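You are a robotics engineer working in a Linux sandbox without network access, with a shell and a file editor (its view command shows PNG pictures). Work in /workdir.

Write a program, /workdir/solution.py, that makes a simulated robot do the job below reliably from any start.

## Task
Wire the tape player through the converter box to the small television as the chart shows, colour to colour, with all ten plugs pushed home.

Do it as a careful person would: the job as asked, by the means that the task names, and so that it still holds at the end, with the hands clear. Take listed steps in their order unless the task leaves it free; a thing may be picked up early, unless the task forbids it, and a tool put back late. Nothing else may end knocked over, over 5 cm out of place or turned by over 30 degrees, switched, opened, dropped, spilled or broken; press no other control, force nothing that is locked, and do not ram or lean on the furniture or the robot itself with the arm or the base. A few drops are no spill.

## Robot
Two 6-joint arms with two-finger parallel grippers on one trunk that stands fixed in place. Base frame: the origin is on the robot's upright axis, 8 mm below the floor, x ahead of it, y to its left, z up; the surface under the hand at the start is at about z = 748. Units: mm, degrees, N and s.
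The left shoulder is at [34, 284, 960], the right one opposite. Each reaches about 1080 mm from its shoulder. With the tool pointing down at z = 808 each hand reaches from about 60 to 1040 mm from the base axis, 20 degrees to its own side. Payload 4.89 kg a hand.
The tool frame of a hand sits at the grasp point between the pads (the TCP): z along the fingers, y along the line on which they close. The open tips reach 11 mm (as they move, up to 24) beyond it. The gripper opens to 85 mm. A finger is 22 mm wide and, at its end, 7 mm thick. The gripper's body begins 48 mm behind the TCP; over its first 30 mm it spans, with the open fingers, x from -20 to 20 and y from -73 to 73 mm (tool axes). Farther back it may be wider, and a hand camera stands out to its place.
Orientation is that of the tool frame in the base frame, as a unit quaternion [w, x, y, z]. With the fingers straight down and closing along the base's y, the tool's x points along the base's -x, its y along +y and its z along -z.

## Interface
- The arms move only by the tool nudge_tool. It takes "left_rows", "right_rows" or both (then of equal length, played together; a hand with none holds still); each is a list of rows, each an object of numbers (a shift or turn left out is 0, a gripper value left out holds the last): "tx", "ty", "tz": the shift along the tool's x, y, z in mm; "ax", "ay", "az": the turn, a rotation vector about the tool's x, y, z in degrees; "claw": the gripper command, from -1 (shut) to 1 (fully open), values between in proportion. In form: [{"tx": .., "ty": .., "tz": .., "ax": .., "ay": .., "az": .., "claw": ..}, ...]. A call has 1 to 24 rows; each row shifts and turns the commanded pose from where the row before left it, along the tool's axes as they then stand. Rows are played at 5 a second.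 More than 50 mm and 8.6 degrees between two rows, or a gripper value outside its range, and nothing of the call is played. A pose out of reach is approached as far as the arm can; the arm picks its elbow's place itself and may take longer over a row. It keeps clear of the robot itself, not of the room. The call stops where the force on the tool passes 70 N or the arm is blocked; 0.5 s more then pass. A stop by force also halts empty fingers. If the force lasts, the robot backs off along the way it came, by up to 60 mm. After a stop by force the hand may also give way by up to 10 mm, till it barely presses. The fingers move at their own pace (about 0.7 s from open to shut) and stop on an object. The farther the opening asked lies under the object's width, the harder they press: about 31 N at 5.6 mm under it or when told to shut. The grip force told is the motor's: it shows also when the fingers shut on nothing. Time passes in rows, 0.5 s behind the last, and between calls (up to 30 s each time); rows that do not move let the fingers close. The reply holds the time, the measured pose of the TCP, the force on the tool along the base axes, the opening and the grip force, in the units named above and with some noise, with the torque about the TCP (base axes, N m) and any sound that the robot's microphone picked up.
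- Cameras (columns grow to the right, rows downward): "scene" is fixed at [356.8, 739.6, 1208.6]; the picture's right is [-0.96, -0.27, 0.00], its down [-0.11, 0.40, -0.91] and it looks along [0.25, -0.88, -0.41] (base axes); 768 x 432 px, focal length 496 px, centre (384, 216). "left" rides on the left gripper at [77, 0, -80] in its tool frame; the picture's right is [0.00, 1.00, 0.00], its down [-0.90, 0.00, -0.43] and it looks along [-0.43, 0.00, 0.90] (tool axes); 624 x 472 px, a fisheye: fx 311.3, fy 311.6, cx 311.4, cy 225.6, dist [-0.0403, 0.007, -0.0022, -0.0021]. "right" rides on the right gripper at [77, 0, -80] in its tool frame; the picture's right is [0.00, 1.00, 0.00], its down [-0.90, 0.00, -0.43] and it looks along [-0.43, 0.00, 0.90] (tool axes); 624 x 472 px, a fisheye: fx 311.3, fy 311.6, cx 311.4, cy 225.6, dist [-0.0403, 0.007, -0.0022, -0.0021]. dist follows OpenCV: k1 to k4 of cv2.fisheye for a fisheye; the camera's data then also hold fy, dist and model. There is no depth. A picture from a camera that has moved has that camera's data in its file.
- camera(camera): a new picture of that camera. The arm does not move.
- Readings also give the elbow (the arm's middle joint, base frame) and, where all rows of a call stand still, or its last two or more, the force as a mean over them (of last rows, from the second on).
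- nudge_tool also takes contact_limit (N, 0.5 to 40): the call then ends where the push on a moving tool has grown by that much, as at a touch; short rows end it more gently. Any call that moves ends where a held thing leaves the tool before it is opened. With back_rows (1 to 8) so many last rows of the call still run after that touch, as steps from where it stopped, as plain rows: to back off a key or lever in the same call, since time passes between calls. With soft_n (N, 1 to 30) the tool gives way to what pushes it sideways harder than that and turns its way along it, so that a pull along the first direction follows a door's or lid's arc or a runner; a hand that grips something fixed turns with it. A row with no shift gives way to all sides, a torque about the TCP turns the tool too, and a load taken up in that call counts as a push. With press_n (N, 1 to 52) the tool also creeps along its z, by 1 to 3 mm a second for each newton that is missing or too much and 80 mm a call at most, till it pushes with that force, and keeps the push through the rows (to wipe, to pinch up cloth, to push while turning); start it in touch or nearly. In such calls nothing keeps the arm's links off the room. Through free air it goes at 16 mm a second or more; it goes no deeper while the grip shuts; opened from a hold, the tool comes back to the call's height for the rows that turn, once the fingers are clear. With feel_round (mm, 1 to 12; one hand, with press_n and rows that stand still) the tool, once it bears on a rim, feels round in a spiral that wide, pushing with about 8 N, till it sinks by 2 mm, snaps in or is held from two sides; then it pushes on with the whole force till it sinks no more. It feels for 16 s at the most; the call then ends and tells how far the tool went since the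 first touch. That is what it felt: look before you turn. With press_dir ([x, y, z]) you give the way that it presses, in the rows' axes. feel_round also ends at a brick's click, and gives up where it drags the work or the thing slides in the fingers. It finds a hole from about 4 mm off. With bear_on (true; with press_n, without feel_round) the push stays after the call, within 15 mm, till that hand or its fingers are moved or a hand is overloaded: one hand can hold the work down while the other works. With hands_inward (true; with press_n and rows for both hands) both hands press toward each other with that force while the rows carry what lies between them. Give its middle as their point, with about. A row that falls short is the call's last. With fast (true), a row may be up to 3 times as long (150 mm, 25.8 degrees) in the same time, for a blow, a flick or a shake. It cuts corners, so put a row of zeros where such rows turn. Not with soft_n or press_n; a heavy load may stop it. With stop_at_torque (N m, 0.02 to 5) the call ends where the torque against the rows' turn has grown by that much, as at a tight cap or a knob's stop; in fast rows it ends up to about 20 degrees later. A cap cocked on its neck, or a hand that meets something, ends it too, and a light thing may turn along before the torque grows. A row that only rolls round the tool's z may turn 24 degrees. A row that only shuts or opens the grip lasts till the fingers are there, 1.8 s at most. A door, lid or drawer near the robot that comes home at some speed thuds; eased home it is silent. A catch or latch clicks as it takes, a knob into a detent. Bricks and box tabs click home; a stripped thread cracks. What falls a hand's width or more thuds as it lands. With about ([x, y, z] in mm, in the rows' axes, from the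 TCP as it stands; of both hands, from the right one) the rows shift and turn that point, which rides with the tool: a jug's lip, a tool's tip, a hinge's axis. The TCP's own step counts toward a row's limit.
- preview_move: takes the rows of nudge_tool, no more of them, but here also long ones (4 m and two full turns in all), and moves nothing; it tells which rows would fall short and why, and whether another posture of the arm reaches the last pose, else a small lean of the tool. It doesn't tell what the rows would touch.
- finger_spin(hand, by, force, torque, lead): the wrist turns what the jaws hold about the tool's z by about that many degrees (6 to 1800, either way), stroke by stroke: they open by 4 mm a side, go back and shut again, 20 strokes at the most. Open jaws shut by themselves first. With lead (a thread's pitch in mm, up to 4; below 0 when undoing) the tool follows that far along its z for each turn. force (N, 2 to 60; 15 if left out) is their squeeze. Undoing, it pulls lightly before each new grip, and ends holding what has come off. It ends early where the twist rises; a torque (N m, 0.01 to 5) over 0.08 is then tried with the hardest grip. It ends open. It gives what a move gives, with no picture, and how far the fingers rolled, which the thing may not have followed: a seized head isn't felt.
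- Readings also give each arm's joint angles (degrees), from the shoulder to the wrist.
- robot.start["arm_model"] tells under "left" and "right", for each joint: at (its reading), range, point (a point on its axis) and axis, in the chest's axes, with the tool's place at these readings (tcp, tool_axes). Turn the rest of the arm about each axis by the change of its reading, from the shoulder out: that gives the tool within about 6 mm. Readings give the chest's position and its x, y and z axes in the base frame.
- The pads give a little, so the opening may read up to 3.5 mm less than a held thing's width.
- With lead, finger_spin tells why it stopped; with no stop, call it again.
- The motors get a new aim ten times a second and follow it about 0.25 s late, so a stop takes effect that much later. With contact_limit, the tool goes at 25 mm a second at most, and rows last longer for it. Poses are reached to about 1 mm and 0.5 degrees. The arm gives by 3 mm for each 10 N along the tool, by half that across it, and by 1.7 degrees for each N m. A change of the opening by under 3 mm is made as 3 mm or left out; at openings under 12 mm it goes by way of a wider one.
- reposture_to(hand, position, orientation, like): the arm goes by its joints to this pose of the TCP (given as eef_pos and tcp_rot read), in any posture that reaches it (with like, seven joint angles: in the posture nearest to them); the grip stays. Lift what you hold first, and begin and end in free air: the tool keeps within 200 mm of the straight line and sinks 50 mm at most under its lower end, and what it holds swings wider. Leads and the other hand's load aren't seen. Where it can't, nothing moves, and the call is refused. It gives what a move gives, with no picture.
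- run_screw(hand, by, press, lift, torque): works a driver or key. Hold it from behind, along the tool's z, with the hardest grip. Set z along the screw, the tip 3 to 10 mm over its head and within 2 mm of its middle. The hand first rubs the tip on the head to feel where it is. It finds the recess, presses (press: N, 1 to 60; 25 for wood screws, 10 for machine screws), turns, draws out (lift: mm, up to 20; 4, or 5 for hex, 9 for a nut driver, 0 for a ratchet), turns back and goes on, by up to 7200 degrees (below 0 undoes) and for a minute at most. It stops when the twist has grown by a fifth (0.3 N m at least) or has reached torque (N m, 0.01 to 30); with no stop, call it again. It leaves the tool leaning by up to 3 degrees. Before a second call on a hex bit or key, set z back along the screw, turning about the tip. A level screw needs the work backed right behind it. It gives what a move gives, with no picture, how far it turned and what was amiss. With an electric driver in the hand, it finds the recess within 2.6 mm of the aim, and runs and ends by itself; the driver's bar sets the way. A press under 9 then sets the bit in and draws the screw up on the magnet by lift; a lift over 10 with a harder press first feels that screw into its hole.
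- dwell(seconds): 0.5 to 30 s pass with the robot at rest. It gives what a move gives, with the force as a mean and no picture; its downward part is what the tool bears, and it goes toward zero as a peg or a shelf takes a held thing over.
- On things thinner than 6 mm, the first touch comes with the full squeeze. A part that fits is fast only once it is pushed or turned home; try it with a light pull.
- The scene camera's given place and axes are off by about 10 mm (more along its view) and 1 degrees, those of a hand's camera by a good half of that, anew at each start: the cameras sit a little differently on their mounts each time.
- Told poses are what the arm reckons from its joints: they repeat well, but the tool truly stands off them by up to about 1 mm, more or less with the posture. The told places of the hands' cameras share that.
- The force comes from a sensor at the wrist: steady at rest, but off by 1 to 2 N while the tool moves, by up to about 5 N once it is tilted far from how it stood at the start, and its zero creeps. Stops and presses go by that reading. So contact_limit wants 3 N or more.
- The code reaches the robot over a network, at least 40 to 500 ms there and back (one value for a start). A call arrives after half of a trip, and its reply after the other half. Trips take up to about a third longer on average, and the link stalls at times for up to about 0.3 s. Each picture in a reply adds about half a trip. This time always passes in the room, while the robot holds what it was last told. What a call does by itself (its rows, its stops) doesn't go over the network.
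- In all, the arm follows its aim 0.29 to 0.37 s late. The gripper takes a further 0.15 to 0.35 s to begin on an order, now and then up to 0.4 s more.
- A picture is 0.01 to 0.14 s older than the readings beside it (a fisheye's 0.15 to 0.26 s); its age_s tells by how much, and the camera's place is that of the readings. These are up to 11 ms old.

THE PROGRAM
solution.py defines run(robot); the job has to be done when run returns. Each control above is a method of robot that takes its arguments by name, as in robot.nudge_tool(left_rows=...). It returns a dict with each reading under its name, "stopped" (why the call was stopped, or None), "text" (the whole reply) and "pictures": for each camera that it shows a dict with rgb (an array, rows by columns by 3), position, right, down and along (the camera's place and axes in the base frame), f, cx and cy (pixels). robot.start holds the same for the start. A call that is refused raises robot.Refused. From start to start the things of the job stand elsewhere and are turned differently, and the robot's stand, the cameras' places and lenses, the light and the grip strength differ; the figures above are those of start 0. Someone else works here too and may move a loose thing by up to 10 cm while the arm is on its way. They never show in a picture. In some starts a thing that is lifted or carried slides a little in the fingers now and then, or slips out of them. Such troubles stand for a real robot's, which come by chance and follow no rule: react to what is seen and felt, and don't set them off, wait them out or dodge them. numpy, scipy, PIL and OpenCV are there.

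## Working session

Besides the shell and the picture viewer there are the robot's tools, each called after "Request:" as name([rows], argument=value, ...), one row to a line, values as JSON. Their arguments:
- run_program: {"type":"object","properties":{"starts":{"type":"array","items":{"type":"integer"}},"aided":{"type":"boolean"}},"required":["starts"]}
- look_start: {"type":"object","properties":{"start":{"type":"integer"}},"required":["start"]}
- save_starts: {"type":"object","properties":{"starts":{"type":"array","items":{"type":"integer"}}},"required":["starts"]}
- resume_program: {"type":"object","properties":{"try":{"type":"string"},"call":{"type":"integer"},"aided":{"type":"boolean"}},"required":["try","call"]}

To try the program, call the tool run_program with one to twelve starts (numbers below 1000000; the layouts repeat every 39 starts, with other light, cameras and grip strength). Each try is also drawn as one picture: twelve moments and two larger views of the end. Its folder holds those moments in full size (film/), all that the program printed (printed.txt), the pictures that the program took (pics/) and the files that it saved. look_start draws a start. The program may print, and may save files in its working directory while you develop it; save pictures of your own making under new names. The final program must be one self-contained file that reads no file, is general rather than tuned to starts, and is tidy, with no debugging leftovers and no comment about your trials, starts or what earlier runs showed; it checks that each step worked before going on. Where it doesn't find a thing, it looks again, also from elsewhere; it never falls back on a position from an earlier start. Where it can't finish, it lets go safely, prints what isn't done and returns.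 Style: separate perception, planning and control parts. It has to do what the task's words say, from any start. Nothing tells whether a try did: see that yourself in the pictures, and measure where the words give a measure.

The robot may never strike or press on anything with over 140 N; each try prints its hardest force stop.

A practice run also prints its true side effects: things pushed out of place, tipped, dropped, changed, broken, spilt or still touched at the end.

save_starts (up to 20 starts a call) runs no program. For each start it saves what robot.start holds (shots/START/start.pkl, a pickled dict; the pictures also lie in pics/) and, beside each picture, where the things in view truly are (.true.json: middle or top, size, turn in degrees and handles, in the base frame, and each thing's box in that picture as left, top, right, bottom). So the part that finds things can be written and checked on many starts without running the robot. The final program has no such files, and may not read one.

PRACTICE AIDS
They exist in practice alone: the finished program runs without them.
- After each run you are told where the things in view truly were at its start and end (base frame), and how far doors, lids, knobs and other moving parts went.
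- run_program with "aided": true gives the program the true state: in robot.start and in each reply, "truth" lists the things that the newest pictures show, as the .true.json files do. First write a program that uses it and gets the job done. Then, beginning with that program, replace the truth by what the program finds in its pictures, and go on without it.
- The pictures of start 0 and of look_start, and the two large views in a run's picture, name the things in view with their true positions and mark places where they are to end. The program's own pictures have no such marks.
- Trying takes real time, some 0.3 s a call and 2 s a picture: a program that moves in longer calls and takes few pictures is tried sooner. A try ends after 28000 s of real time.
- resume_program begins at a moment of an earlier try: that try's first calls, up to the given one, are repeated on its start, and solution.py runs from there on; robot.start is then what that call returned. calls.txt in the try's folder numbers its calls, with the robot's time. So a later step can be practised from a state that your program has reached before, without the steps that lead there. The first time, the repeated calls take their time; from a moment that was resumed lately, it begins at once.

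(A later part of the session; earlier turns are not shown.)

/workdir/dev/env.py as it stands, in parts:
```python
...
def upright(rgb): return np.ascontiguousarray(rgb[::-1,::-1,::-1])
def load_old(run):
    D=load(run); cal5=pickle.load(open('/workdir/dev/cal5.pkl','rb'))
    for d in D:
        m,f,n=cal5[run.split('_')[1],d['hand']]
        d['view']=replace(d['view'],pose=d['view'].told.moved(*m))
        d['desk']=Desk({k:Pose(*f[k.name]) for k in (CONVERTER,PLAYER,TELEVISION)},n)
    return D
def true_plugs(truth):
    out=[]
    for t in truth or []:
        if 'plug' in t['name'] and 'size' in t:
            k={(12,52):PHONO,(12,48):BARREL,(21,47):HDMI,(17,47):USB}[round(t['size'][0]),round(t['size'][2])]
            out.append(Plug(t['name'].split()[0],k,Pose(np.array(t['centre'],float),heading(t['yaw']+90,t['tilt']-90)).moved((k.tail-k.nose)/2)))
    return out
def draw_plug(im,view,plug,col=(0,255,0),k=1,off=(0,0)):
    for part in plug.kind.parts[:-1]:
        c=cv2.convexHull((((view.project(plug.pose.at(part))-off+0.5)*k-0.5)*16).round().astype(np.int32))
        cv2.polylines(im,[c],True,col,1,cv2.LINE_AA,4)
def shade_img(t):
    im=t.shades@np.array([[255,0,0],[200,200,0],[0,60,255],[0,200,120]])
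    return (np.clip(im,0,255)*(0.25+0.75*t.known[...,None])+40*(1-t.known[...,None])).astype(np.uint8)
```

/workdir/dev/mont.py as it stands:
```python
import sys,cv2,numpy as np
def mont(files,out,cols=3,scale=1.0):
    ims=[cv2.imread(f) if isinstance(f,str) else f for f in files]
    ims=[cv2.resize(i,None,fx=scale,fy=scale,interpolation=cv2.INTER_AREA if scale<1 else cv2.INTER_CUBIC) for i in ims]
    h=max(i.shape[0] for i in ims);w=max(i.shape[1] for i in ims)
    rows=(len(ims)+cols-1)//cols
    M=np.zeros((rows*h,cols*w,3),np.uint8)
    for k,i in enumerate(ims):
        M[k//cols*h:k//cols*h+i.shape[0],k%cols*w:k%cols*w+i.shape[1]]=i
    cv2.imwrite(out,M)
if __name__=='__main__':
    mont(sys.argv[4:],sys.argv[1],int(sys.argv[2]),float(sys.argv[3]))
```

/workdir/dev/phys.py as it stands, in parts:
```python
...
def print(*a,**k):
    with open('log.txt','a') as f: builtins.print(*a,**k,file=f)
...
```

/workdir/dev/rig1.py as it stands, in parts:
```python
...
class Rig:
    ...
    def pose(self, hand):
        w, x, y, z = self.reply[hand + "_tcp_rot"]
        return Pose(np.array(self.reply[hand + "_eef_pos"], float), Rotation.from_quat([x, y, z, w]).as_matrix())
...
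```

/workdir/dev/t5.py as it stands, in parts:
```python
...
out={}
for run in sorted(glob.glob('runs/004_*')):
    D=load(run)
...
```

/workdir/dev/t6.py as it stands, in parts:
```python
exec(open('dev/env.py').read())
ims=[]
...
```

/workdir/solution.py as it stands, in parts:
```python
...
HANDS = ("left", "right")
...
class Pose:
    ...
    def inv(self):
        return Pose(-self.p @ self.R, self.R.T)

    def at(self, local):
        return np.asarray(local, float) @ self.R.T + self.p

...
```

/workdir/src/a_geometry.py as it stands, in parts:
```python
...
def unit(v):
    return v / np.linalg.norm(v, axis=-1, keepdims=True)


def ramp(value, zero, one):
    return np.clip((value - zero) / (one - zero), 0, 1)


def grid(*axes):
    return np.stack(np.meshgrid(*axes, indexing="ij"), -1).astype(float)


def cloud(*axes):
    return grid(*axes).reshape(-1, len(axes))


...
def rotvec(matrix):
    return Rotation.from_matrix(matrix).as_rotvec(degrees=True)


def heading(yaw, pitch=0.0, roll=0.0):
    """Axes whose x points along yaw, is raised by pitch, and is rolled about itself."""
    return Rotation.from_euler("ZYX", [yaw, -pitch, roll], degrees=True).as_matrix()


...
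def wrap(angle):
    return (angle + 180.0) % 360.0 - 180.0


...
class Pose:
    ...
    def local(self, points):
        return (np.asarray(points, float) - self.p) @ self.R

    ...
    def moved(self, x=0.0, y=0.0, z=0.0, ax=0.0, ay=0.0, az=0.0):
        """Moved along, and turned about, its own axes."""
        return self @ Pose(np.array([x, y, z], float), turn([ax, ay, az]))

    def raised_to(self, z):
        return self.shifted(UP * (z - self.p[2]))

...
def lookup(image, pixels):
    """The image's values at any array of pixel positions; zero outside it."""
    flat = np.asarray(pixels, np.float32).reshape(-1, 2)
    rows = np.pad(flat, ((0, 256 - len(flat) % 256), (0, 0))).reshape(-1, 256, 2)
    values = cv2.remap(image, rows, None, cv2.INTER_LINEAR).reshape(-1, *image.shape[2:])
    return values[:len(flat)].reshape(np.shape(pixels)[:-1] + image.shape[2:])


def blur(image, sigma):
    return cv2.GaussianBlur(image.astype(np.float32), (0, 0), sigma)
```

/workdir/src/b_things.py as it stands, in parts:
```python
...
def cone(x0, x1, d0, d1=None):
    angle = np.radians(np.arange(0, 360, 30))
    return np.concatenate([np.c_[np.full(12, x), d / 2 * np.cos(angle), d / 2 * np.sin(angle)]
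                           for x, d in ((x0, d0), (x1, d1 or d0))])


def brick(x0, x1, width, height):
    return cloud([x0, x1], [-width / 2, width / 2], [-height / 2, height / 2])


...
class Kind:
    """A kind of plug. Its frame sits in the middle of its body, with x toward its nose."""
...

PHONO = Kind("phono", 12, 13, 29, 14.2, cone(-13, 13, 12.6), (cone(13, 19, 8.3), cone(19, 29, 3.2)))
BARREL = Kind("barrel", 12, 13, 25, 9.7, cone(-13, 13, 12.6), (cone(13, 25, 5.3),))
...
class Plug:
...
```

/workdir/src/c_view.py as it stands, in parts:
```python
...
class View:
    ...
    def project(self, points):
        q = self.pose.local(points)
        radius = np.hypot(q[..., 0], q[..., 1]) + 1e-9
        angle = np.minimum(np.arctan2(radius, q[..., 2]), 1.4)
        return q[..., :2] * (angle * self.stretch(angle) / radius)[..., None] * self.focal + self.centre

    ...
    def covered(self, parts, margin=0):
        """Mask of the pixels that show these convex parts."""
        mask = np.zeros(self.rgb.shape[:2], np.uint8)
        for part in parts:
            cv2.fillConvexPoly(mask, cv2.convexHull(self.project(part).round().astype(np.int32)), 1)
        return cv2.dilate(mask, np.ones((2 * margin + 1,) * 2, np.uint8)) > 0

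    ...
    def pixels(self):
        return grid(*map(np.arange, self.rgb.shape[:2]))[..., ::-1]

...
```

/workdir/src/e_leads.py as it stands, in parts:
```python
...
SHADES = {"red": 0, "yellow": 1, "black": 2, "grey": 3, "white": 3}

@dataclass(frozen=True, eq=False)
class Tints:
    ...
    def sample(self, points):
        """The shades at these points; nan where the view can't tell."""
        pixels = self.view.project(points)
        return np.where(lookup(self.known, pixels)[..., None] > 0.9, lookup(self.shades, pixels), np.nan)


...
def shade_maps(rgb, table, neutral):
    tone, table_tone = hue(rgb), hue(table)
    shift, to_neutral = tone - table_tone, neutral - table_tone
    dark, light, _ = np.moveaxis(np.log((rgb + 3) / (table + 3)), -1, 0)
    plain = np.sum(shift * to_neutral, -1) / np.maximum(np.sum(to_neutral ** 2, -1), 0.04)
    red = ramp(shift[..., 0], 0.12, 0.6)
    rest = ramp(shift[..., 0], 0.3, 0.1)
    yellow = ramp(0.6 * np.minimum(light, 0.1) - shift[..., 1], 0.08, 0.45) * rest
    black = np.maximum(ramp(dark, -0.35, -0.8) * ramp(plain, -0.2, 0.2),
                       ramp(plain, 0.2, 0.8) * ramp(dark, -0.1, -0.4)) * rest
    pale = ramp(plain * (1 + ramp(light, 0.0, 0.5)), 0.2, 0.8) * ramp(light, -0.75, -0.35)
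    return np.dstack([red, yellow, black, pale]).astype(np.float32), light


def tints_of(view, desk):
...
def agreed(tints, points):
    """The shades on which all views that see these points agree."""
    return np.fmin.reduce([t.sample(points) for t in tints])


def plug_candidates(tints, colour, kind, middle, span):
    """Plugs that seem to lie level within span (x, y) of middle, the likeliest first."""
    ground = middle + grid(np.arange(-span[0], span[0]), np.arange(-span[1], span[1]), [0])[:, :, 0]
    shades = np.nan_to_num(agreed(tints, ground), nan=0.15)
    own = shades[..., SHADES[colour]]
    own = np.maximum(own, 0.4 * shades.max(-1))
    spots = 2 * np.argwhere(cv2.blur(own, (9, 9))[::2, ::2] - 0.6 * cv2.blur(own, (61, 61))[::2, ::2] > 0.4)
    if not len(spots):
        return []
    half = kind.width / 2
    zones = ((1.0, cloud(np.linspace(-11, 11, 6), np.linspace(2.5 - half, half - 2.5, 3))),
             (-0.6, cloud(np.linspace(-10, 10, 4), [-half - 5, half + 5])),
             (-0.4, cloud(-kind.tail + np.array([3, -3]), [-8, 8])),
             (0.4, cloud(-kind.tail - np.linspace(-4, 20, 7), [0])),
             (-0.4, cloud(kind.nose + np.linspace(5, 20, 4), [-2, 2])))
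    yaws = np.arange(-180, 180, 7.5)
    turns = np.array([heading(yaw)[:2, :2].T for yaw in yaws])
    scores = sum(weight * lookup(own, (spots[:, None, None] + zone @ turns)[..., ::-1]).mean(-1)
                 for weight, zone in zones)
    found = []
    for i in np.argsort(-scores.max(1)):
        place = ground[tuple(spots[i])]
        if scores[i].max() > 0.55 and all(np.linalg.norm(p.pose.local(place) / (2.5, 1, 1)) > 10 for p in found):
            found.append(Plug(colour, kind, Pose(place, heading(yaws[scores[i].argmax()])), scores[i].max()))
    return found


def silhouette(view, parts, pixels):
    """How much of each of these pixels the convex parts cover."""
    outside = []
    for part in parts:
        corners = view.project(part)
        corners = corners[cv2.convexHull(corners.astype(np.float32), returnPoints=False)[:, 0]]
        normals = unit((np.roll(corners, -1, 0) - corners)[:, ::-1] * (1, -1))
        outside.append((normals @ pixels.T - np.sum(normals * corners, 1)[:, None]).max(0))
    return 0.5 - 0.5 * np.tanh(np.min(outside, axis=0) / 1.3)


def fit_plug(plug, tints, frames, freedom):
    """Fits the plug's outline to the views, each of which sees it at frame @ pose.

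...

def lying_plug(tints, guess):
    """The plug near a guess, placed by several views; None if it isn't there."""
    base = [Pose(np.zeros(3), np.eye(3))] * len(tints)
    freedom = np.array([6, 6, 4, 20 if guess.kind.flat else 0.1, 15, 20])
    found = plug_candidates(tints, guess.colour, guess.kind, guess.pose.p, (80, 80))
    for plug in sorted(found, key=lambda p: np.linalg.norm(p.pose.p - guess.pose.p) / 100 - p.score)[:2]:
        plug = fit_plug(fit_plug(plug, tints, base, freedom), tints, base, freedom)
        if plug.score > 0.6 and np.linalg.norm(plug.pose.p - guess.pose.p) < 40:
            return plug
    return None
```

View /workdir/dev/m.png

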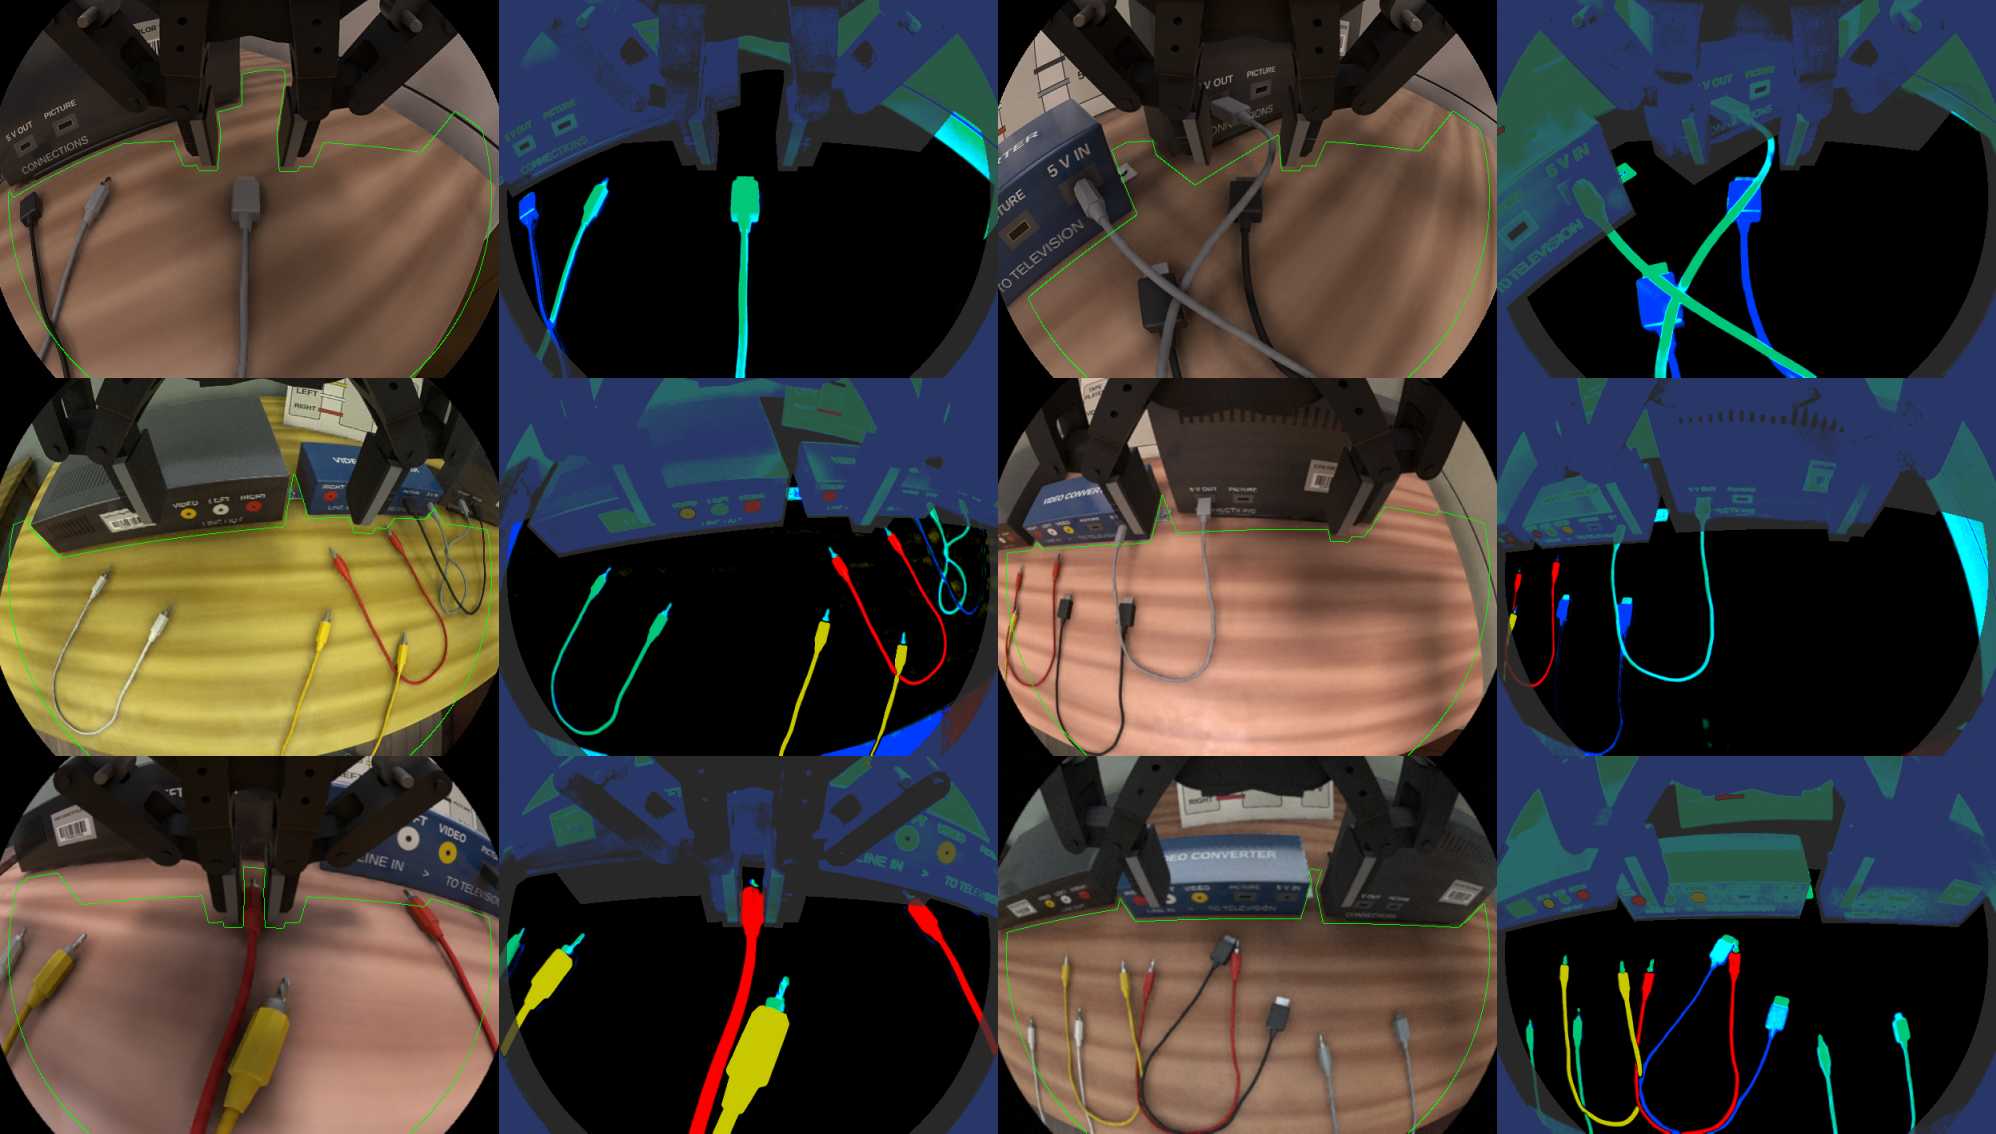

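```bash
cd /workdir && cat > dev/t7.py <<'EOF'
exec(open('dev/env.py').read())
E=[];FP=[];TP=[];LT={}
for run in sorted(glob.glob('runs/004_*')):
    D=load_old(run)
    for h in HANDS:
        ds=[d for d in D if d['hand']==h and d['tag']=='top']; desk=ds[0]['desk']
        T=[tints_of(d['view'],desk) for d in ds]
        P={tuple(p.pose.p):p for d in D for p in true_plugs(d['truth'])}.values()
        for col,kind in ([('red',PHONO),('yellow',PHONO),('white',PHONO)] if h=='left' else [('black',HDMI),('grey',USB),('grey',BARREL)]):
            for t in T:
                mid=np.r_[t.view.pose.p[:2]+[60,0],desk.table+6]
                t0=time.time();C=plug_candidates([t],col,kind,mid,(200,260));dt=time.time()-t0
                for c in C:
                    p=min(P,key=lambda p:np.linalg.norm(p.pose.p-c.pose.p)); dd=np.linalg.norm(p.pose.p-c.pose.p)
                    if dd>15 or p.kind is not kind or p.colour!=col: FP.append((round(float(c.score),2),run[14:],col,kind.name,'is',p.colour+p.kind.name if dd<15 else 'none%d'%dd))
                for p in P:
                    if p.colour==col and p.kind is kind and (abs(p.pose.p-mid)[:2]<(170,230)).all() and not np.isnan(t.sample(p.pose.at([[-30,0,0],[20,0,0]]))).any():
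                        c=min(C,key=lambda c:np.linalg.norm(p.pose.p-c.pose.p),default=None)
                        if c is None or np.linalg.norm(p.pose.p-c.pose.p)>15: print('MISS',run,col,kind.name,p.pose.p-mid)
                        else:
                            TP.append(c.score)
                            if abs(wrap(c.pose.yaw-p.pose.yaw))>20: print('FLIP',run,col,c.score)
            for p in P:
                if p.colour==col and p.kind is kind:
                    TT=[t for t in T if not np.isnan(t.sample(p.pose.at([[-30,0,0],[20,0,0]]))).any() and np.linalg.norm(t.view.pose.p-p.pose.p)<380]
                    if len(TT)<2: continue
                    t0=time.time();f=lying_plug(TT,replace(p,pose=p.pose.raised_to(desk.table+6)))
                    if f is None: print('NOFIT',run,col,kind.name); continue
                    E.append((col+kind.name,np.r_[p.pose.local(f.pose.p),rotvec(p.pose.R.T@f.pose.R),f.score,time.time()-t0]))
print('TP',np.percentile(TP,[0,5,50])); print(len(FP),sorted(FP)[::-1][:12]); print(sorted(f for f in FP if 'none' in f[-1])[::-1][:8])
for k in sorted({k for k,_ in E}):
    e=np.array([x for kk,x in E if kk==k]); print(k,len(e),'mean',e.mean(0),'sd',e.std(0)[:6],'min score %.2f'%e[:,6].min())
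EOF
python dev/t7.py
```

```text
TP [0.62 1.24 1.39]
2181 [(1.4, '31', 'grey', 'barrel', 'is', 'greyusb'), (1.4, '26', 'grey', 'barrel', 'is', 'greyusb'), (1.39, '37', 'grey', 'barrel', 'is', 'greyusb'), (1.39, '36', 'white', 'phono', 'is', 'greybarrel'), (1.39, '36', 'grey', 'barrel', 'is', 'greyusb'), (1.39, '19', 'white', 'phono', 'is', 'greybarrel'), (1.39, '19', 'grey', 'barrel', 'is', 'whitephono'), (1.39, '0', 'grey', 'usb', 'is', 'greybarrel'), (1.38, '5', 'grey', 'barrel', 'is', 'whitephono'), (1.38, '36', 'grey', 'barrel', 'is', 'greyusb'), (1.38, '32', 'grey', 'barrel', 'is', 'greyusb'), (1.38, '3', 'white', 'phono', 'is', 'greybarrel')]
[(1.22, '31', 'yellow', 'phono', 'is', 'none87'), (1.12, '32', 'yellow', 'phono', 'is', 'none111'), (1.11, '32', 'yellow', 'phono', 'is', 'none59'), (1.11, '31', 'yellow', 'phono', 'is', 'none109'), (1.11, '19', 'yellow', 'phono', 'is', 'none28'), (1.1, '32', 'yellow', 'phono', 'is', 'none116'), (1.09, '5', 'red', 'phono', 'is', 'none118'), (1.09, '31', 'yellow', 'phono', 'is', 'none54')]
blackhdmi 24 mean [  0.15  -0.11  -0.16 -10.52  -1.43   0.11   0.92   0.12] sd [ 0.86  0.56  1.08 19.65  2.06  0.79] min score 0.88
greybarrel 12 mean [-2.03 -0.08 -0.09  0.01 -0.3  -0.08  0.94  0.1 ] sd [0.81 0.38 0.59 0.01 0.71 0.4 ] min score 0.88
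greyusb 12 mean [-0.62 -0.17 -0.3   1.75  0.34 -0.41  0.96  0.09] sd [0.65 0.33 0.77 4.3  1.59 0.51] min score 0.95
redphono 20 mean [-1.62 -0.17 -0.29  0.   -0.44  0.13  0.92  0.08] sd [1.23 0.64 0.71 0.02 1.25 1.68] min score 0.78
whitephono 24 mean [-2.67 -0.06  0.96  0.   -0.03  0.21  0.93  0.11] sd [0.69 0.54 0.39 0.01 0.81 0.38] min score 0.90
yellowphono 24 mean [-2.94 -0.18  0.56 -0.01 -0.49  0.18  0.91  0.11] sd [0.99 0.62 0.56 0.01 0.56 0.37] min score 0.89
```

```bash
cd /workdir && cat >> dev/env.py <<'EOF'
def crop(t,plugs,r=45,k=4,shade=False,at=None):
    c=t.view.project(plugs[0].pose.p if at is None else at).astype(int); o=c-r
    im=shade_img(t) if shade else t.view.rgb
    im=np.pad(im,((300,300),(300,300),(0,0)))[o[1]+300:o[1]+300+2*r,o[0]+300:o[0]+300+2*r]
    im=cv2.resize(im,None,fx=k,fy=k,interpolation=cv2.INTER_CUBIC)
    for p,col in zip(plugs,[(255,255,255),(255,0,255),(0,255,255)]): draw_plug(im,t.view,p,col,k,o)
    return upright(im)
EOF
cat > dev/t8.py <<'EOF'
exec(open('dev/env.py').read())
ims=[]
for run,h,col in [('runs/004_start0','left','yellow'),('runs/004_start0','right','black'),('runs/004_start5','left','white')]:
    D=load_old(run);ds=[d for d in D if d['hand']==h and d['tag'] in('top','cal')]; desk=ds[0]['desk']
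    T=[tints_of(d['view'],desk) for d in ds]
    p=[p for d in D for p in true_plugs(d['truth']) if p.colour==col][0]
    TT=sorted([t for t in T if not np.isnan(t.sample(p.pose.at([[-30,0,0],[20,0,0]]))).any()],key=lambda t:np.linalg.norm(t.view.pose.p-p.pose.p))[:3]
    f=lying_plug(TT,p); print(p.pose.local(f.pose.p),rotvec(p.pose.R.T@f.pose.R))
    for t in TT: ims+=[crop(t,[p],38),crop(t,[f],38,shade=True)]
mont(ims,'dev/m.png',6,1)
EOF
python dev/t8.py
```

```text
[-5.15 -0.82 -0.71] [-0.02 -0.9   0.04]
[-0.13 -0.87  0.81] [-29.71  -2.4   -1.14]
[-1.86 -1.01  0.43] [-0.01 -0.58 -0.06]
```

View /workdir/dev/m.png

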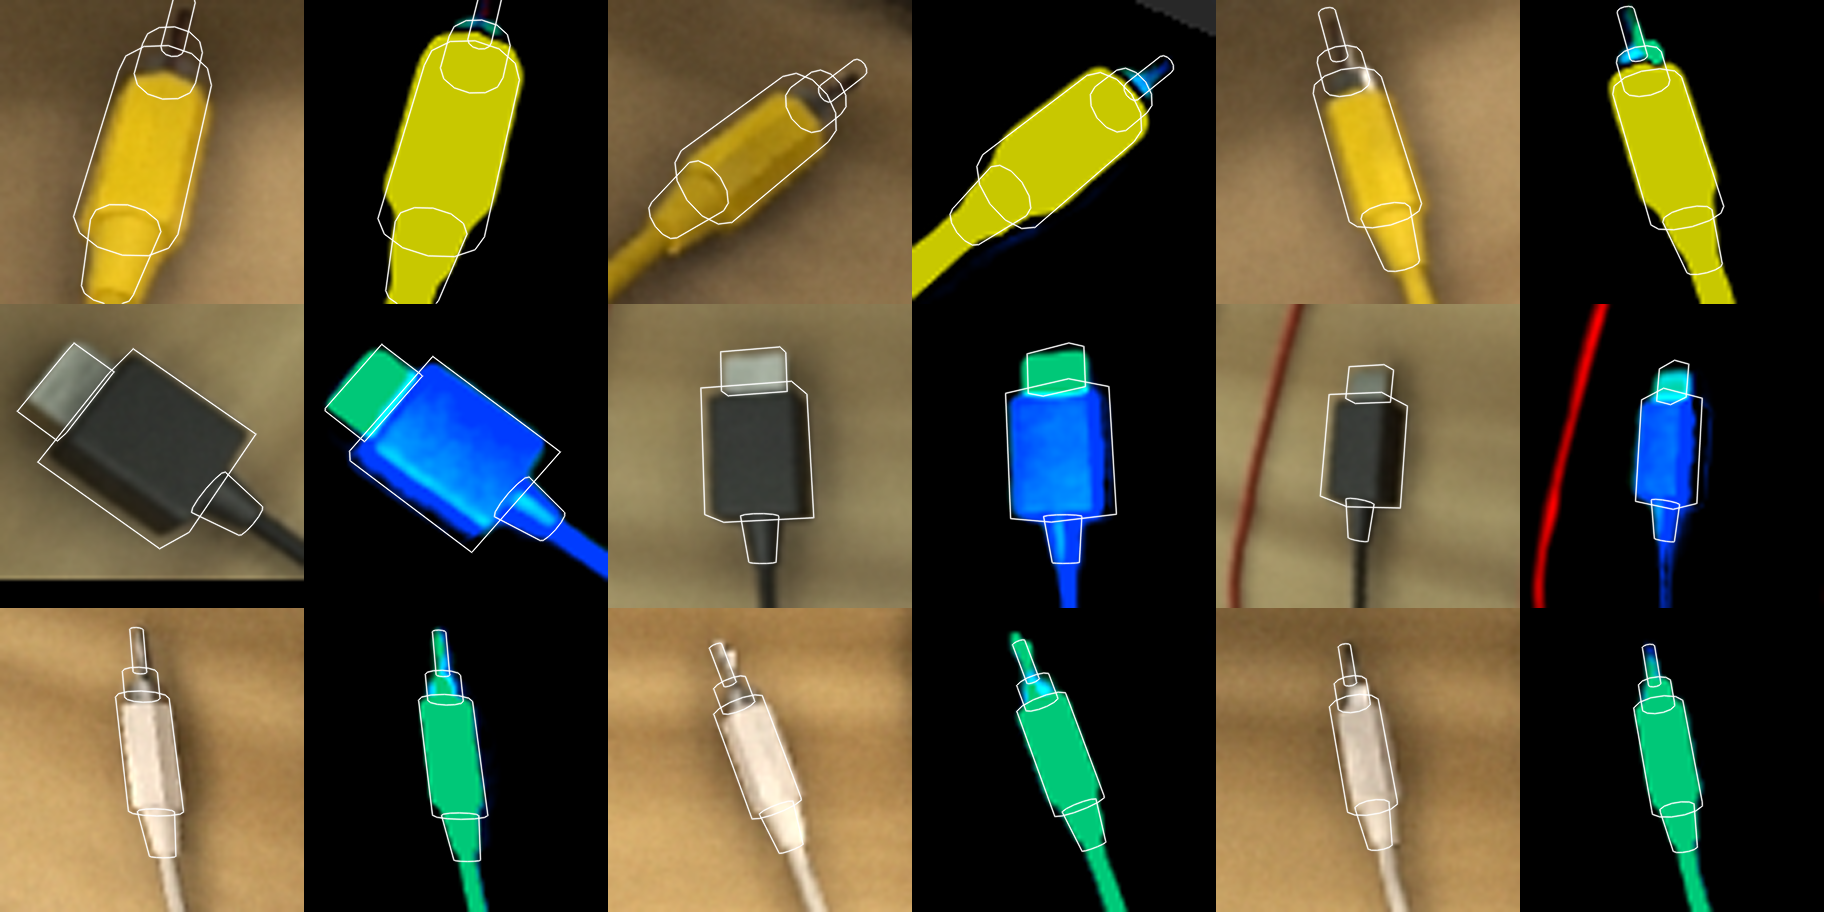

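```bash
cd /workdir && cat > dev/t9.py <<'EOF'
exec(open('dev/env.py').read())
A={}
k=12
G=grid(np.arange(-32,34,1/k),np.arange(-14,14,1/k),[0])[:,:,0]
for run in sorted(glob.glob('runs/004_*'))+sorted(glob.glob('runs/006_*')):
    D=load_old(run)
    for d in D:
        if d['tag'] in ('gripped','pre','in'): continue
        v=d['view']
        for p in true_plugs(d['truth']):
            if p.pose.p[2]>d['desk'].table+8 or abs(p.pose.pitch)>1: continue
            c=p.pose.local(v.pose.p); dist=np.linalg.norm(c)
            if dist>330 or abs(c[0])/dist>0.2 or v.sample(v.clear,p.pose.at([[-30,0,0],[30,0,0]])).min()<1: continue
            if p.kind.flat and abs(c[1])/dist>0.25: continue
            P=p.pose if p.kind.flat else p.pose.moved(ax=-np.degrees(np.arctan2(c[1],c[2])))
            A.setdefault(p.colour+p.kind.name,[]).append((v.sample(v.rgb,P.at(G)).astype(float),dist**-3))
ims=[]
for n,L in A.items():
    im=sum(a*w for a,w in L)/sum(w for a,w in L); im=im*255/im.max(); im=np.ascontiguousarray(im.astype(np.uint8).transpose(1,0,2)[...,::-1])
    for x in range(-30,34,5): cv2.line(im,((x+32)*k,0),((x+32)*k,im.shape[0] if x%10==0 else 20),(0,160,0));cv2.putText(im,str(x),((x+32)*k,30),0,0.4,(0,0,0))
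    for y in (-10,-5,5,10): cv2.line(im,(0,(y+14)*k),(2000,(y+14)*k),(0,160,0))
    cv2.putText(im,f'{n} {len(L)}',(5,325),0,0.6,(0,0,0)); ims.append(im)
mont(ims,'dev/m.png',2,1)
EOF
python dev/t9.py
```

```text
(no output)
```

View /workdir/dev/m.png

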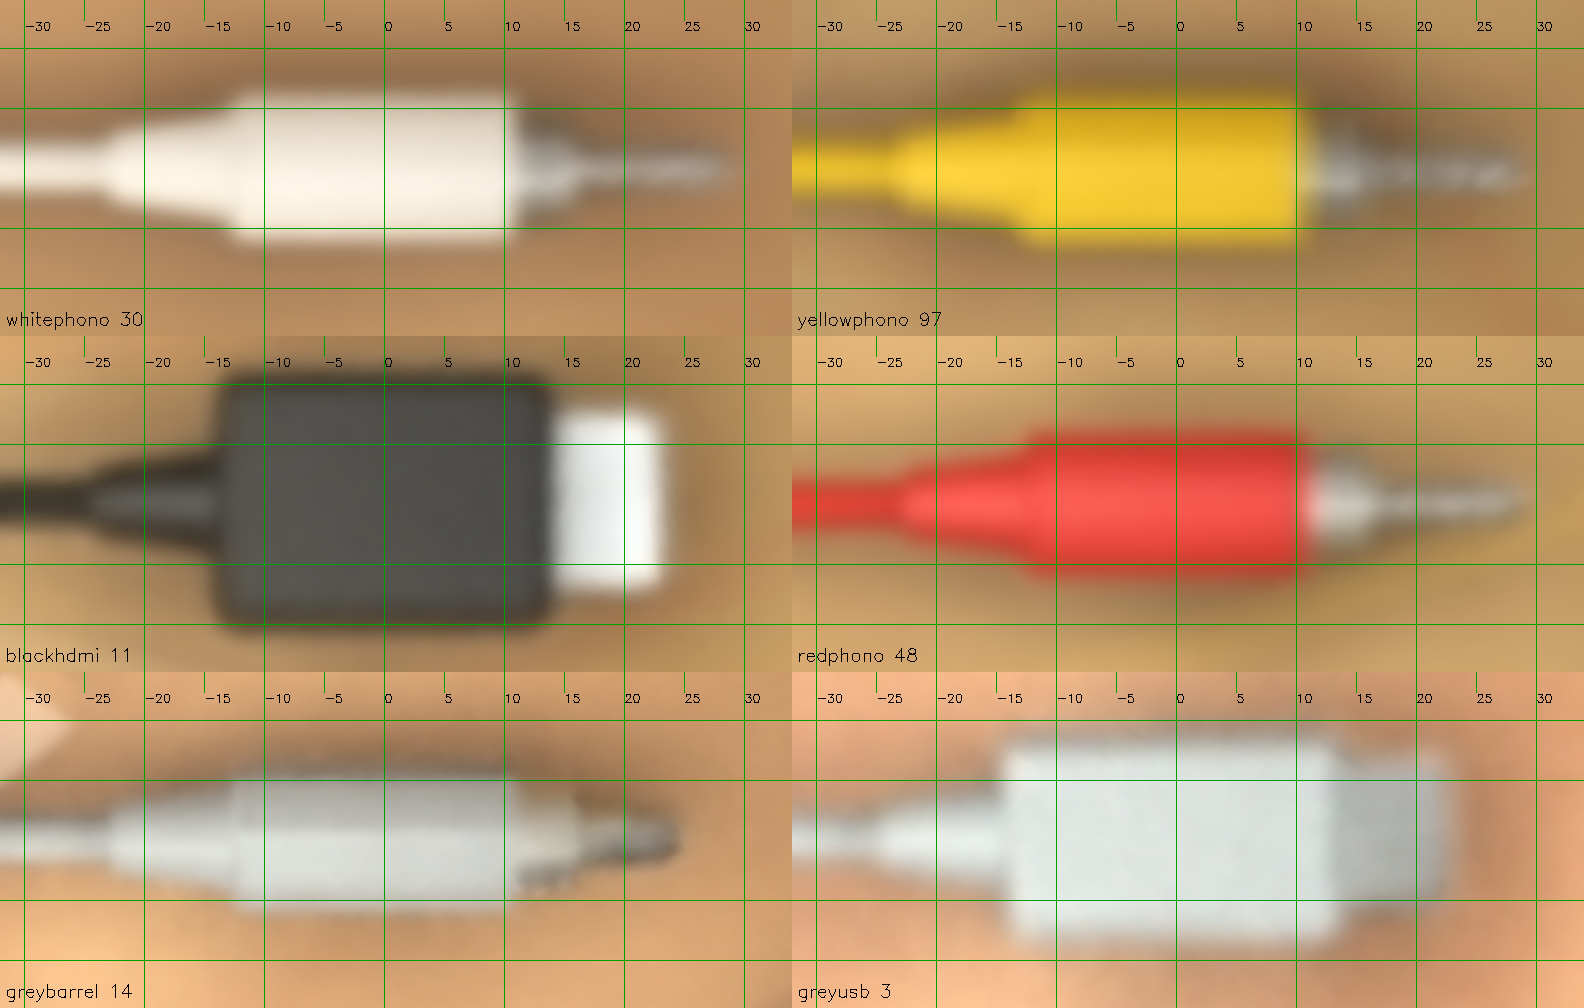

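```bash
cd /workdir && cat > dev/ed.py <<'EOF'
def sub(path,*pairs):
    s=open('/workdir/'+path).read()
    for a,b in zip(pairs[::2],pairs[1::2]):
        assert s.count(a)==1,(s.count(a),a)
        s=s.replace(a,b)
    open('/workdir/'+path,'w').write(s)
def between(path,a,b,new):
    s=open('/workdir/'+path).read(); assert s.count(a)==1,(s.count(a),a)
    i=s.index(a); j=len(s) if b is None else s.index(b,i+len(a))
    open('/workdir/'+path,'w').write(s[:i]+new+s[j:])
EOF
cat > /tmp/e.py <<'EOF'
exec(open('/workdir/dev/ed.py').read())
between('src/b_things.py','def brick','@dataclass','''def brick(x0, x1, width, height, bevel=0.0):
    corners = cloud([x0, x1], [-width / 2, width / 2], [-height / 2, height / 2])
    inward = bevel * np.sign(corners.mean(0) - corners)
    return np.unique(np.concatenate([corners + inward * across for across in 1 - np.eye(3)]), axis=0)


''')
between('src/b_things.py','PHONO = Kind','@dataclass','''PHONO = Kind("phono", 12, 12, 30, 13.5, cone(-12, 12, 12.3), (cone(12, 17, 8), cone(17, 29, 3.2)))
BARREL = Kind("barrel", 12, 12, 26, 9.3, cone(-12, 12, 12.3), (cone(12, 17, 8), cone(17, 25.5, 4.8)))
HDMI = Kind("hdmi", 21, 14, 23, 9.0, brick(-14, 14, 21, 12, 1.2), (brick(14, 23, 14, 4.5, 0.5),))
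USB = Kind("usb", 17, 14, 23, 9.0, brick(-14, 14, 17, 12, 1.2), (brick(14, 23, 12, 4.5, 0.5),))


''')
between('src/e_leads.py','def plug_candidates','def lying_plug','''def plug_candidates(tints, colour, kind, middle, span):
    """Plugs that seem to lie level within span (x, y) of middle, the likeliest first."""
    ground = middle + grid(np.arange(-span[0], span[0]), np.arange(-span[1], span[1]), [0])[:, :, 0]
    shades = agreed(tints, ground)
    crowd = cv2.blur(np.nan_to_num(shades.max(-1), nan=0.5), (61, 61))
    shades = np.nan_to_num(shades, nan=0.15)
    own = np.maximum(shades[..., SHADES[colour]], 0.4 * shades.max(-1))
    spots = 2 * np.argwhere(((cv2.blur(own, (9, 9)) > 0.6) & (crowd < 0.55))[::2, ::2])
    if not len(spots):
        return []
    yaws = np.arange(-180, 180, 7.5)
    turns = np.array([heading(yaw)[:2, :2].T for yaw in yaws])

    def filled(xs, ys):
        return lookup(own, (spots[:, None, None] + cloud(xs, ys) @ turns)[..., ::-1]).mean(-1)

    half, along = kind.width / 2, np.linspace(-10, 10, 5)
    body = np.minimum(*(filled(along, side * np.array([1.5, half - 2])) for side in (-1, 1)))
    flank = np.maximum(*(filled(along, side * (half + np.array([4, 9, 14]))) for side in (-1, 1)))
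    neck = filled([3 - kind.tail, -3 - kind.tail], [-8, 8])
    cord = filled(-kind.tail - np.linspace(-4, 20, 7), [0])
    ahead = filled(kind.nose + np.linspace(5, 20, 4), [-2, 2])
    scores = body - 0.6 * flank + 0.4 * (cord - neck - ahead)
    found = []
    for i in np.argsort(-scores.max(1)):
        place = ground[tuple(spots[i])]
        if scores[i].max() > 0.55 and all(np.linalg.norm(p.pose.local(place) / (30, 11, 1)) > 1 for p in found):
            found.append(Plug(colour, kind, Pose(place, heading(yaws[scores[i].argmax()])), scores[i].max()))
    return found


def silhouette(view, parts, pixels, swell):
    """How much of each of these pixels the convex parts cover, once grown by swell pixels."""
    outside = []
    for part in parts:
        corners = view.project(part)
        corners = corners[cv2.convexHull(corners.astype(np.float32), returnPoints=False)[:, 0]]
        normals = unit((np.roll(corners, -1, 0) - corners)[:, ::-1] * (1, -1))
        outside.append((normals @ pixels.T - np.sum(normals * corners, 1)[:, None]).max(0))
    return 0.5 - 0.5 * np.tanh(np.min(outside, axis=0) - swell)


def fit_plug(plug, tints, freedom, in_hand=False):
    """Fits the plug's outline to the views. The score tells how well it fits.

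    freedom says how far it may be off along and about its axes. The pose of a plug in the hand
    is in the tool's frame.
    """
    patches = []
    for t in tints:
        view = replace(t.view, pose=t.view.tool.inv() @ t.view.pose) if in_hand else t.view
        scale = view.focal[0] / np.linalg.norm(plug.pose.p - view.pose.p)
        area = view.covered(map(plug.pose.at, plug.kind.parts[:-1]), round(6 * scale)) & (t.known > 0)
        metal = view.covered(map(plug.pose.at, plug.kind.metal), round(3 * scale))[area]
        shades = t.shades[area]
        plain = shades[:, 2:].max(1) * (metal | (plug.colour == "grey"))
        own = np.maximum(shades[:, SHADES[plug.colour]], plain)
        patches.append((view, t.view.pixels[area], own, ramp(shades.max(1) - own, 0.6, 0.2)))
    own, weight = (np.concatenate([patch[i] for patch in patches]) for i in (2, 3))
    leeway = np.r_[freedom, 0.7]

    def drawn(x):
        parts = list(map(plug.pose.moved(*x[:6]).at, plug.kind.parts))
        return np.concatenate([silhouette(view, parts, pixels, x[6]) for view, pixels, _, _ in patches])

    fit = least_squares(lambda x: np.r_[weight * (drawn(x) - own), 2 * x / leeway], np.zeros(7),
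                        x_scale=leeway, xtol=1e-3, ftol=1e-3, max_nfev=25)
    size = np.sum(weight * drawn(fit.x))
    return replace(plug, pose=plug.pose.moved(*fit.x[:6]), score=(size - 2 * fit.cost) / (size + 10))


''')
between('src/e_leads.py','def lying_plug',None,'''def lying_plug(tints, guess):
    """The plug near a guess, placed by several views; None if it isn't there."""
    freedom = (6, 6, 4, 8 if guess.kind.flat else 0.1, 15, 20)
    found = plug_candidates(tints, guess.colour, guess.kind, guess.pose.p, (80, 80))
    for plug in sorted(found, key=lambda p: np.linalg.norm(p.pose.p - guess.pose.p) / 100 - p.score)[:2]:
        plug = fit_plug(fit_plug(plug, tints, freedom), tints, freedom)
        if plug.score > 0.6 and np.linalg.norm(plug.pose.p - guess.pose.p) < 40:
            return plug
    return None


''')
sub('src/e_leads.py','ramp(dark, -0.35, -0.8) * ramp(plain, -0.2, 0.2)','ramp(dark - 0.25 * np.clip(plain, -1, 0.4), -0.4, -0.85)')
EOF
python /tmp/e.py && python dev/t7.py
```

```text
TP [1.05 1.24 1.38]
952 [(1.39, '26', 'grey', 'barrel', 'is', 'greyusb'), (1.39, '19', 'white', 'phono', 'is', 'greybarrel'), (1.39, '19', 'grey', 'barrel', 'is', 'whitephono'), (1.37, '5', 'grey', 'barrel', 'is', 'whitephono'), (1.37, '36', 'white', 'phono', 'is', 'greybarrel'), (1.37, '32', 'grey', 'barrel', 'is', 'greyusb'), (1.37, '31', 'grey', 'barrel', 'is', 'greyusb'), (1.37, '0', 'grey', 'usb', 'is', 'greybarrel'), (1.36, '37', 'grey', 'barrel', 'is', 'greyusb'), (1.36, '36', 'grey', 'barrel', 'is', 'greyusb'), (1.36, '36', 'grey', 'barrel', 'is', 'greyusb'), (1.36, '3', 'white', 'phono', 'is', 'greybarrel')]
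[(1.29, '3', 'yellow', 'phono', 'is', 'none16'), (1.11, '31', 'yellow', 'phono', 'is', 'none73'), (1.08, '5', 'red', 'phono', 'is', 'none113'), (1.08, '32', 'yellow', 'phono', 'is', 'none122'), (1.07, '32', 'yellow', 'phono', 'is', 'none117'), (1.04, '32', 'yellow', 'phono', 'is', 'none77'), (1.04, '31', 'yellow', 'phono', 'is', 'none101'), (1.04, '0', 'yellow', 'phono', 'is', 'none130')]
blackhdmi 24 mean [ 0.13 -0.28 -0.68 -0.68 -1.27  0.15  0.96  0.1 ] sd [0.73 0.51 0.62 3.97 1.29 0.43] min score 0.91
greybarrel 12 mean [-1.34 -0.09 -0.13  0.   -0.36 -0.09  0.96  0.14] sd [0.7  0.38 0.59 0.02 0.76 0.38] min score 0.92
greyusb 12 mean [-0.66 -0.15 -0.11  1.45 -0.13 -0.34  0.98  0.09] sd [0.68 0.32 0.7  3.02 1.47 0.51] min score 0.97
redphono 20 mean [-0.11 -0.14 -0.23 -0.   -0.64  0.19  0.95  0.1 ] sd [1.45 0.61 0.72 0.02 0.79 1.34] min score 0.87
whitephono 24 mean [-1.09 -0.06  0.97  0.   -0.05  0.2   0.96  0.1 ] sd [0.65 0.54 0.35 0.02 0.8  0.4 ] min score 0.93
yellowphono 24 mean [-1.24 -0.19  0.47 -0.   -0.17  0.16  0.94  0.12] sd [0.89 0.62 0.56 0.01 0.54 0.36] min score 0.92
```

```bash
cd /workdir && cat > /tmp/e.py <<'EOF'
exec(open('/workdir/dev/ed.py').read())
between('src/e_leads.py','def shade_maps','def tints_of','''def standing_out(signal, least):
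    """1 where a signal is near its peak in the neighbourhood, if that peak is about least or more."""
    peak = cv2.dilate(blur(signal, 0.7), np.ones((7, 7), np.uint8))
    return ramp(signal / np.maximum(peak, least), 0.2, 0.8)


def shade_maps(rgb, table, neutral):
    shift, to_neutral = hue(rgb) - hue(table), neutral - hue(table)
    redness, light, _ = np.moveaxis(np.log((rgb + 3) / (table + 3)), -1, 0)
    plain = np.sum(shift * to_neutral, -1) / np.maximum(np.sum(to_neutral ** 2, -1), 0.04)
    not_red = ramp(shift[..., 0], 0.35, 0.15)
    red = standing_out(np.minimum(shift[..., 0], 0.9), 0.55)
    yellow = standing_out(np.minimum(0.6 * np.minimum(light, 0.1) - shift[..., 1], 0.9) * not_red, 0.45)
    black = np.maximum(ramp(redness - 0.25 * np.clip(plain, -1, 0.4), -0.4, -0.85),
                       ramp(plain, 0.2, 0.8) * ramp(redness, -0.1, -0.4)) * not_red
    pale = ramp(plain * (1 + 0.6 * ramp(light, 0.0, 0.4)), 0.2, 0.85) * ramp(light, -0.75, -0.35)
    return np.dstack([red, yellow, black, pale]).astype(np.float32), light


''')
EOF
python /tmp/e.py && python dev/t7.py | cut -c1-330
cat > dev/t10.py <<'EOF'
exec(open('dev/env.py').read())
for run in sorted(glob.glob('runs/004_*')):
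    D=load_old(run); line=run[14:]
    for h in HANDS:
        ds=[d for d in D if d['hand']==h and d['tag']=='top']; desk=ds[0]['desk']
        T=[tints_of(d['view'],desk) for d in ds]
        for p in sorted({tuple(p.pose.p):p for d in D for p in true_plugs(d['truth'])}.values(),key=lambda p:p.colour+p.kind.name):
            if p.colour in (('white',) if h=='left' else ('grey','black')):
                TT=[t for t in T if not np.isnan(t.sample(p.pose.at([[-30,0,0],[20,0,0]]))).any() and np.linalg.norm(t.view.pose.p-p.pose.p)<380]
                if len(TT)<2: continue
                sc=[fit_plug(replace(p,kind=k,colour='grey'),TT,(6,6,4,8 if k.flat else .1,15,20)).score for k in (PHONO,BARREL,USB,HDMI)]
                l=np.median([t.view.sample(t.light,p.pose.at(cloud([-8,0,8],[-2,2],[2]))) for t in TT])
                l2=np.median([t.view.sample(t.light,p.pose.at(cloud([-22,-20,-18],[-1.5,0,1.5],[0]))) for t in TT])
                line+=f" | {p.colour[0]}{p.kind.name[0]} "+' '.join('%d'%(100*s) for s in sc)+' %.2f %.2f'%(l,l2)
    print(line)
EOF
python dev/t10.py
```

```text
TP [1.05 1.23 1.37]
746 [(1.39, '26', 'grey', 'barrel', 'is', 'greyusb'), (1.39, '19', 'white', 'phono', 'is', 'greybarrel'), (1.38, '19', 'grey', 'barrel', 'is', 'whitephono'), (1.37, '36', 'white', 'phono', 'is', 'greybarrel'), (1.37, '32', 'grey', 'barrel', 'is', 'greyusb'), (1.37, '31', 'grey', 'barrel', 'is', 'greyusb'), (1.36, '5', 'grey', 'b
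[(1.06, '5', 'red', 'phono', 'is', 'none113'), (1.05, '25', 'yellow', 'phono', 'is', 'none80'), (1.02, '31', 'yellow', 'phono', 'is', 'none74'), (1.01, '3', 'red', 'phono', 'is', 'none117'), (1.0, '25', 'yellow', 'phono', 'is', 'none62'), (0.96, '36', 'red', 'phono', 'is', 'none54'), (0.95, '32', 'red', 'phono', 'is', 'none108')
blackhdmi 24 mean [ 0.11 -0.27 -0.71 -0.63 -1.16  0.16  0.96  0.11] sd [0.72 0.51 0.62 3.86 1.28 0.42] min score 0.91
greybarrel 12 mean [-1.31 -0.09 -0.18  0.   -0.39 -0.08  0.96  0.15] sd [0.68 0.38 0.58 0.02 0.75 0.38] min score 0.92
greyusb 12 mean [-0.64 -0.16 -0.17  1.36 -0.08 -0.36  0.98  0.1 ] sd [0.68 0.32 0.71 2.96 1.47 0.51] min score 0.97
redphono 20 mean [-0.13 -0.1  -0.09 -0.   -0.83  0.24  0.94  0.1 ] sd [1.36 0.61 0.7  0.03 0.63 1.36] min score 0.85
whitephono 24 mean [-1.08 -0.05  0.95  0.   -0.04  0.21  0.96  0.11] sd [0.64 0.54 0.35 0.02 0.82 0.41] min score 0.93
yellowphono 24 mean [-0.97 -0.2   0.28 -0.01 -0.59  0.18  0.94  0.12] sd [0.87 0.62 0.61 0.01 0.56 0.33] min score 0.93
0 | wp 96 95 75 60 0.55 0.41 | wp 95 94 78 65 0.62 0.54 | bh 73 76 96 97 -0.65 -0.70 | bh 74 77 95 97 -0.59 -0.73 | gb 94 95 79 65 0.22 0.22 | gu 81 83 96 93 0.29 0.24
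16 | wp 96 95 76 71 0.41 0.33 | wp 97 95 75 60 0.33 0.33 | bh 74 77 95 97 -0.81 -0.84 | bh 77 79 96 97 -0.86 -0.77 | gb 96 97 84 71 0.12 -0.06 | gu 85 86 97 94 0.07 0.04
19 | wp 96 95 75 59 0.49 0.32 | wp 95 95 75 61 0.53 0.43 | bh 77 78 95 96 -0.76 -0.89 | bh 77 79 95 97 -0.63 -0.76 | gb 95 96 75 66 0.09 0.07 | gu 83 86 97 91 0.18 0.11
25 | wp 96 94 74 61 0.40 0.36 | wp 96 94 74 59 0.44 0.41 | bh 71 74 95 97 -0.55 -0.60 | bh 75 78 87 86 -0.50 -0.58 | gb 95 97 81 66 0.23 0.08 | gu 83 85 97 93 0.27 0.29
26 | wp 96 94 80 66 0.50 0.40 | wp 94 93 77 64 0.63 0.42 | bh 76 78 95 97 -0.71 -0.72 | bh 76 77 94 97 -0.79 -0.65 | gb 95 96 78 61 0.15 0.08 | gu 85 87 97 91 0.19 0.14
3 | wp 96 95 74 61 0.59 0.54 | wp 96 94 70 54 0.64 0.54 | bh 69 71 88 92 -0.29 -0.60 | bh 74 77 95 95 -0.46 -0.64 | gb 95 96 76 64 0.24 0.04 | gu 82 85 97 90 0.33 0.27
31 | wp 95 94 72 59 0.59 0.53 | wp 97 95 74 58 0.67 0.58 | bh 73 75 95 96 -0.50 -0.67 | bh 72 75 95 97 -0.51 -0.57 | gb 95 96 77 60 0.31 0.27 | gu 83 85 98 92 0.34 0.23
32 | wp 94 93 79 65 0.71 0.62 | wp 93 92 80 66 0.73 0.61 | bh 73 76 94 96 -0.56 -0.63 | bh 77 78 85 86 -0.59 -0.57 | gb 93 94 73 67 0.31 0.25 | gu 85 87 97 91 0.29 0.15
36 | wp 96 96 76 59 0.38 0.26 | wp 95 95 77 61 0.50 0.45 | bh 75 77 95 97 -0.83 -0.92 | bh 74 76 95 97 -0.79 -0.87 | gb 96 97 76 67 0.12 0.04 | gu 85 87 97 91 0.08 0.07
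37 | wp 96 95 77 62 0.60 0.55 | wp 96 94 73 57 0.59 0.51 | bh 75 77 94 95 -0.57 -0.64 | bh 74 76 94 97 -0.59 -0.57 | gb 95 96 76 61 0.38 0.18 | gu 83 85 98 92 0.30 0.31
5 | wp 96 95 75 62 0.49 0.33 | wp 95 95 77 61 0.55 0.35 | bh 71 74 95 96 -0.75 -0.80 | bh 74 77 94 97 -0.76 -0.83 | gb 96 96 82 67 0.19 0.09 | gu 84 86 98 93 0.13 0.05
6 | wp 96 95 80 65 0.40 0.35 | wp 96 96 76 61 0.36 0.29 | bh 74 77 95 97 -0.80 -0.72 | bh 75 77 96 97 -0.81 -0.77 | gb 95 96 79 62 0.10 0.01 | gu 84 86 97 92 0.11 0.18
```

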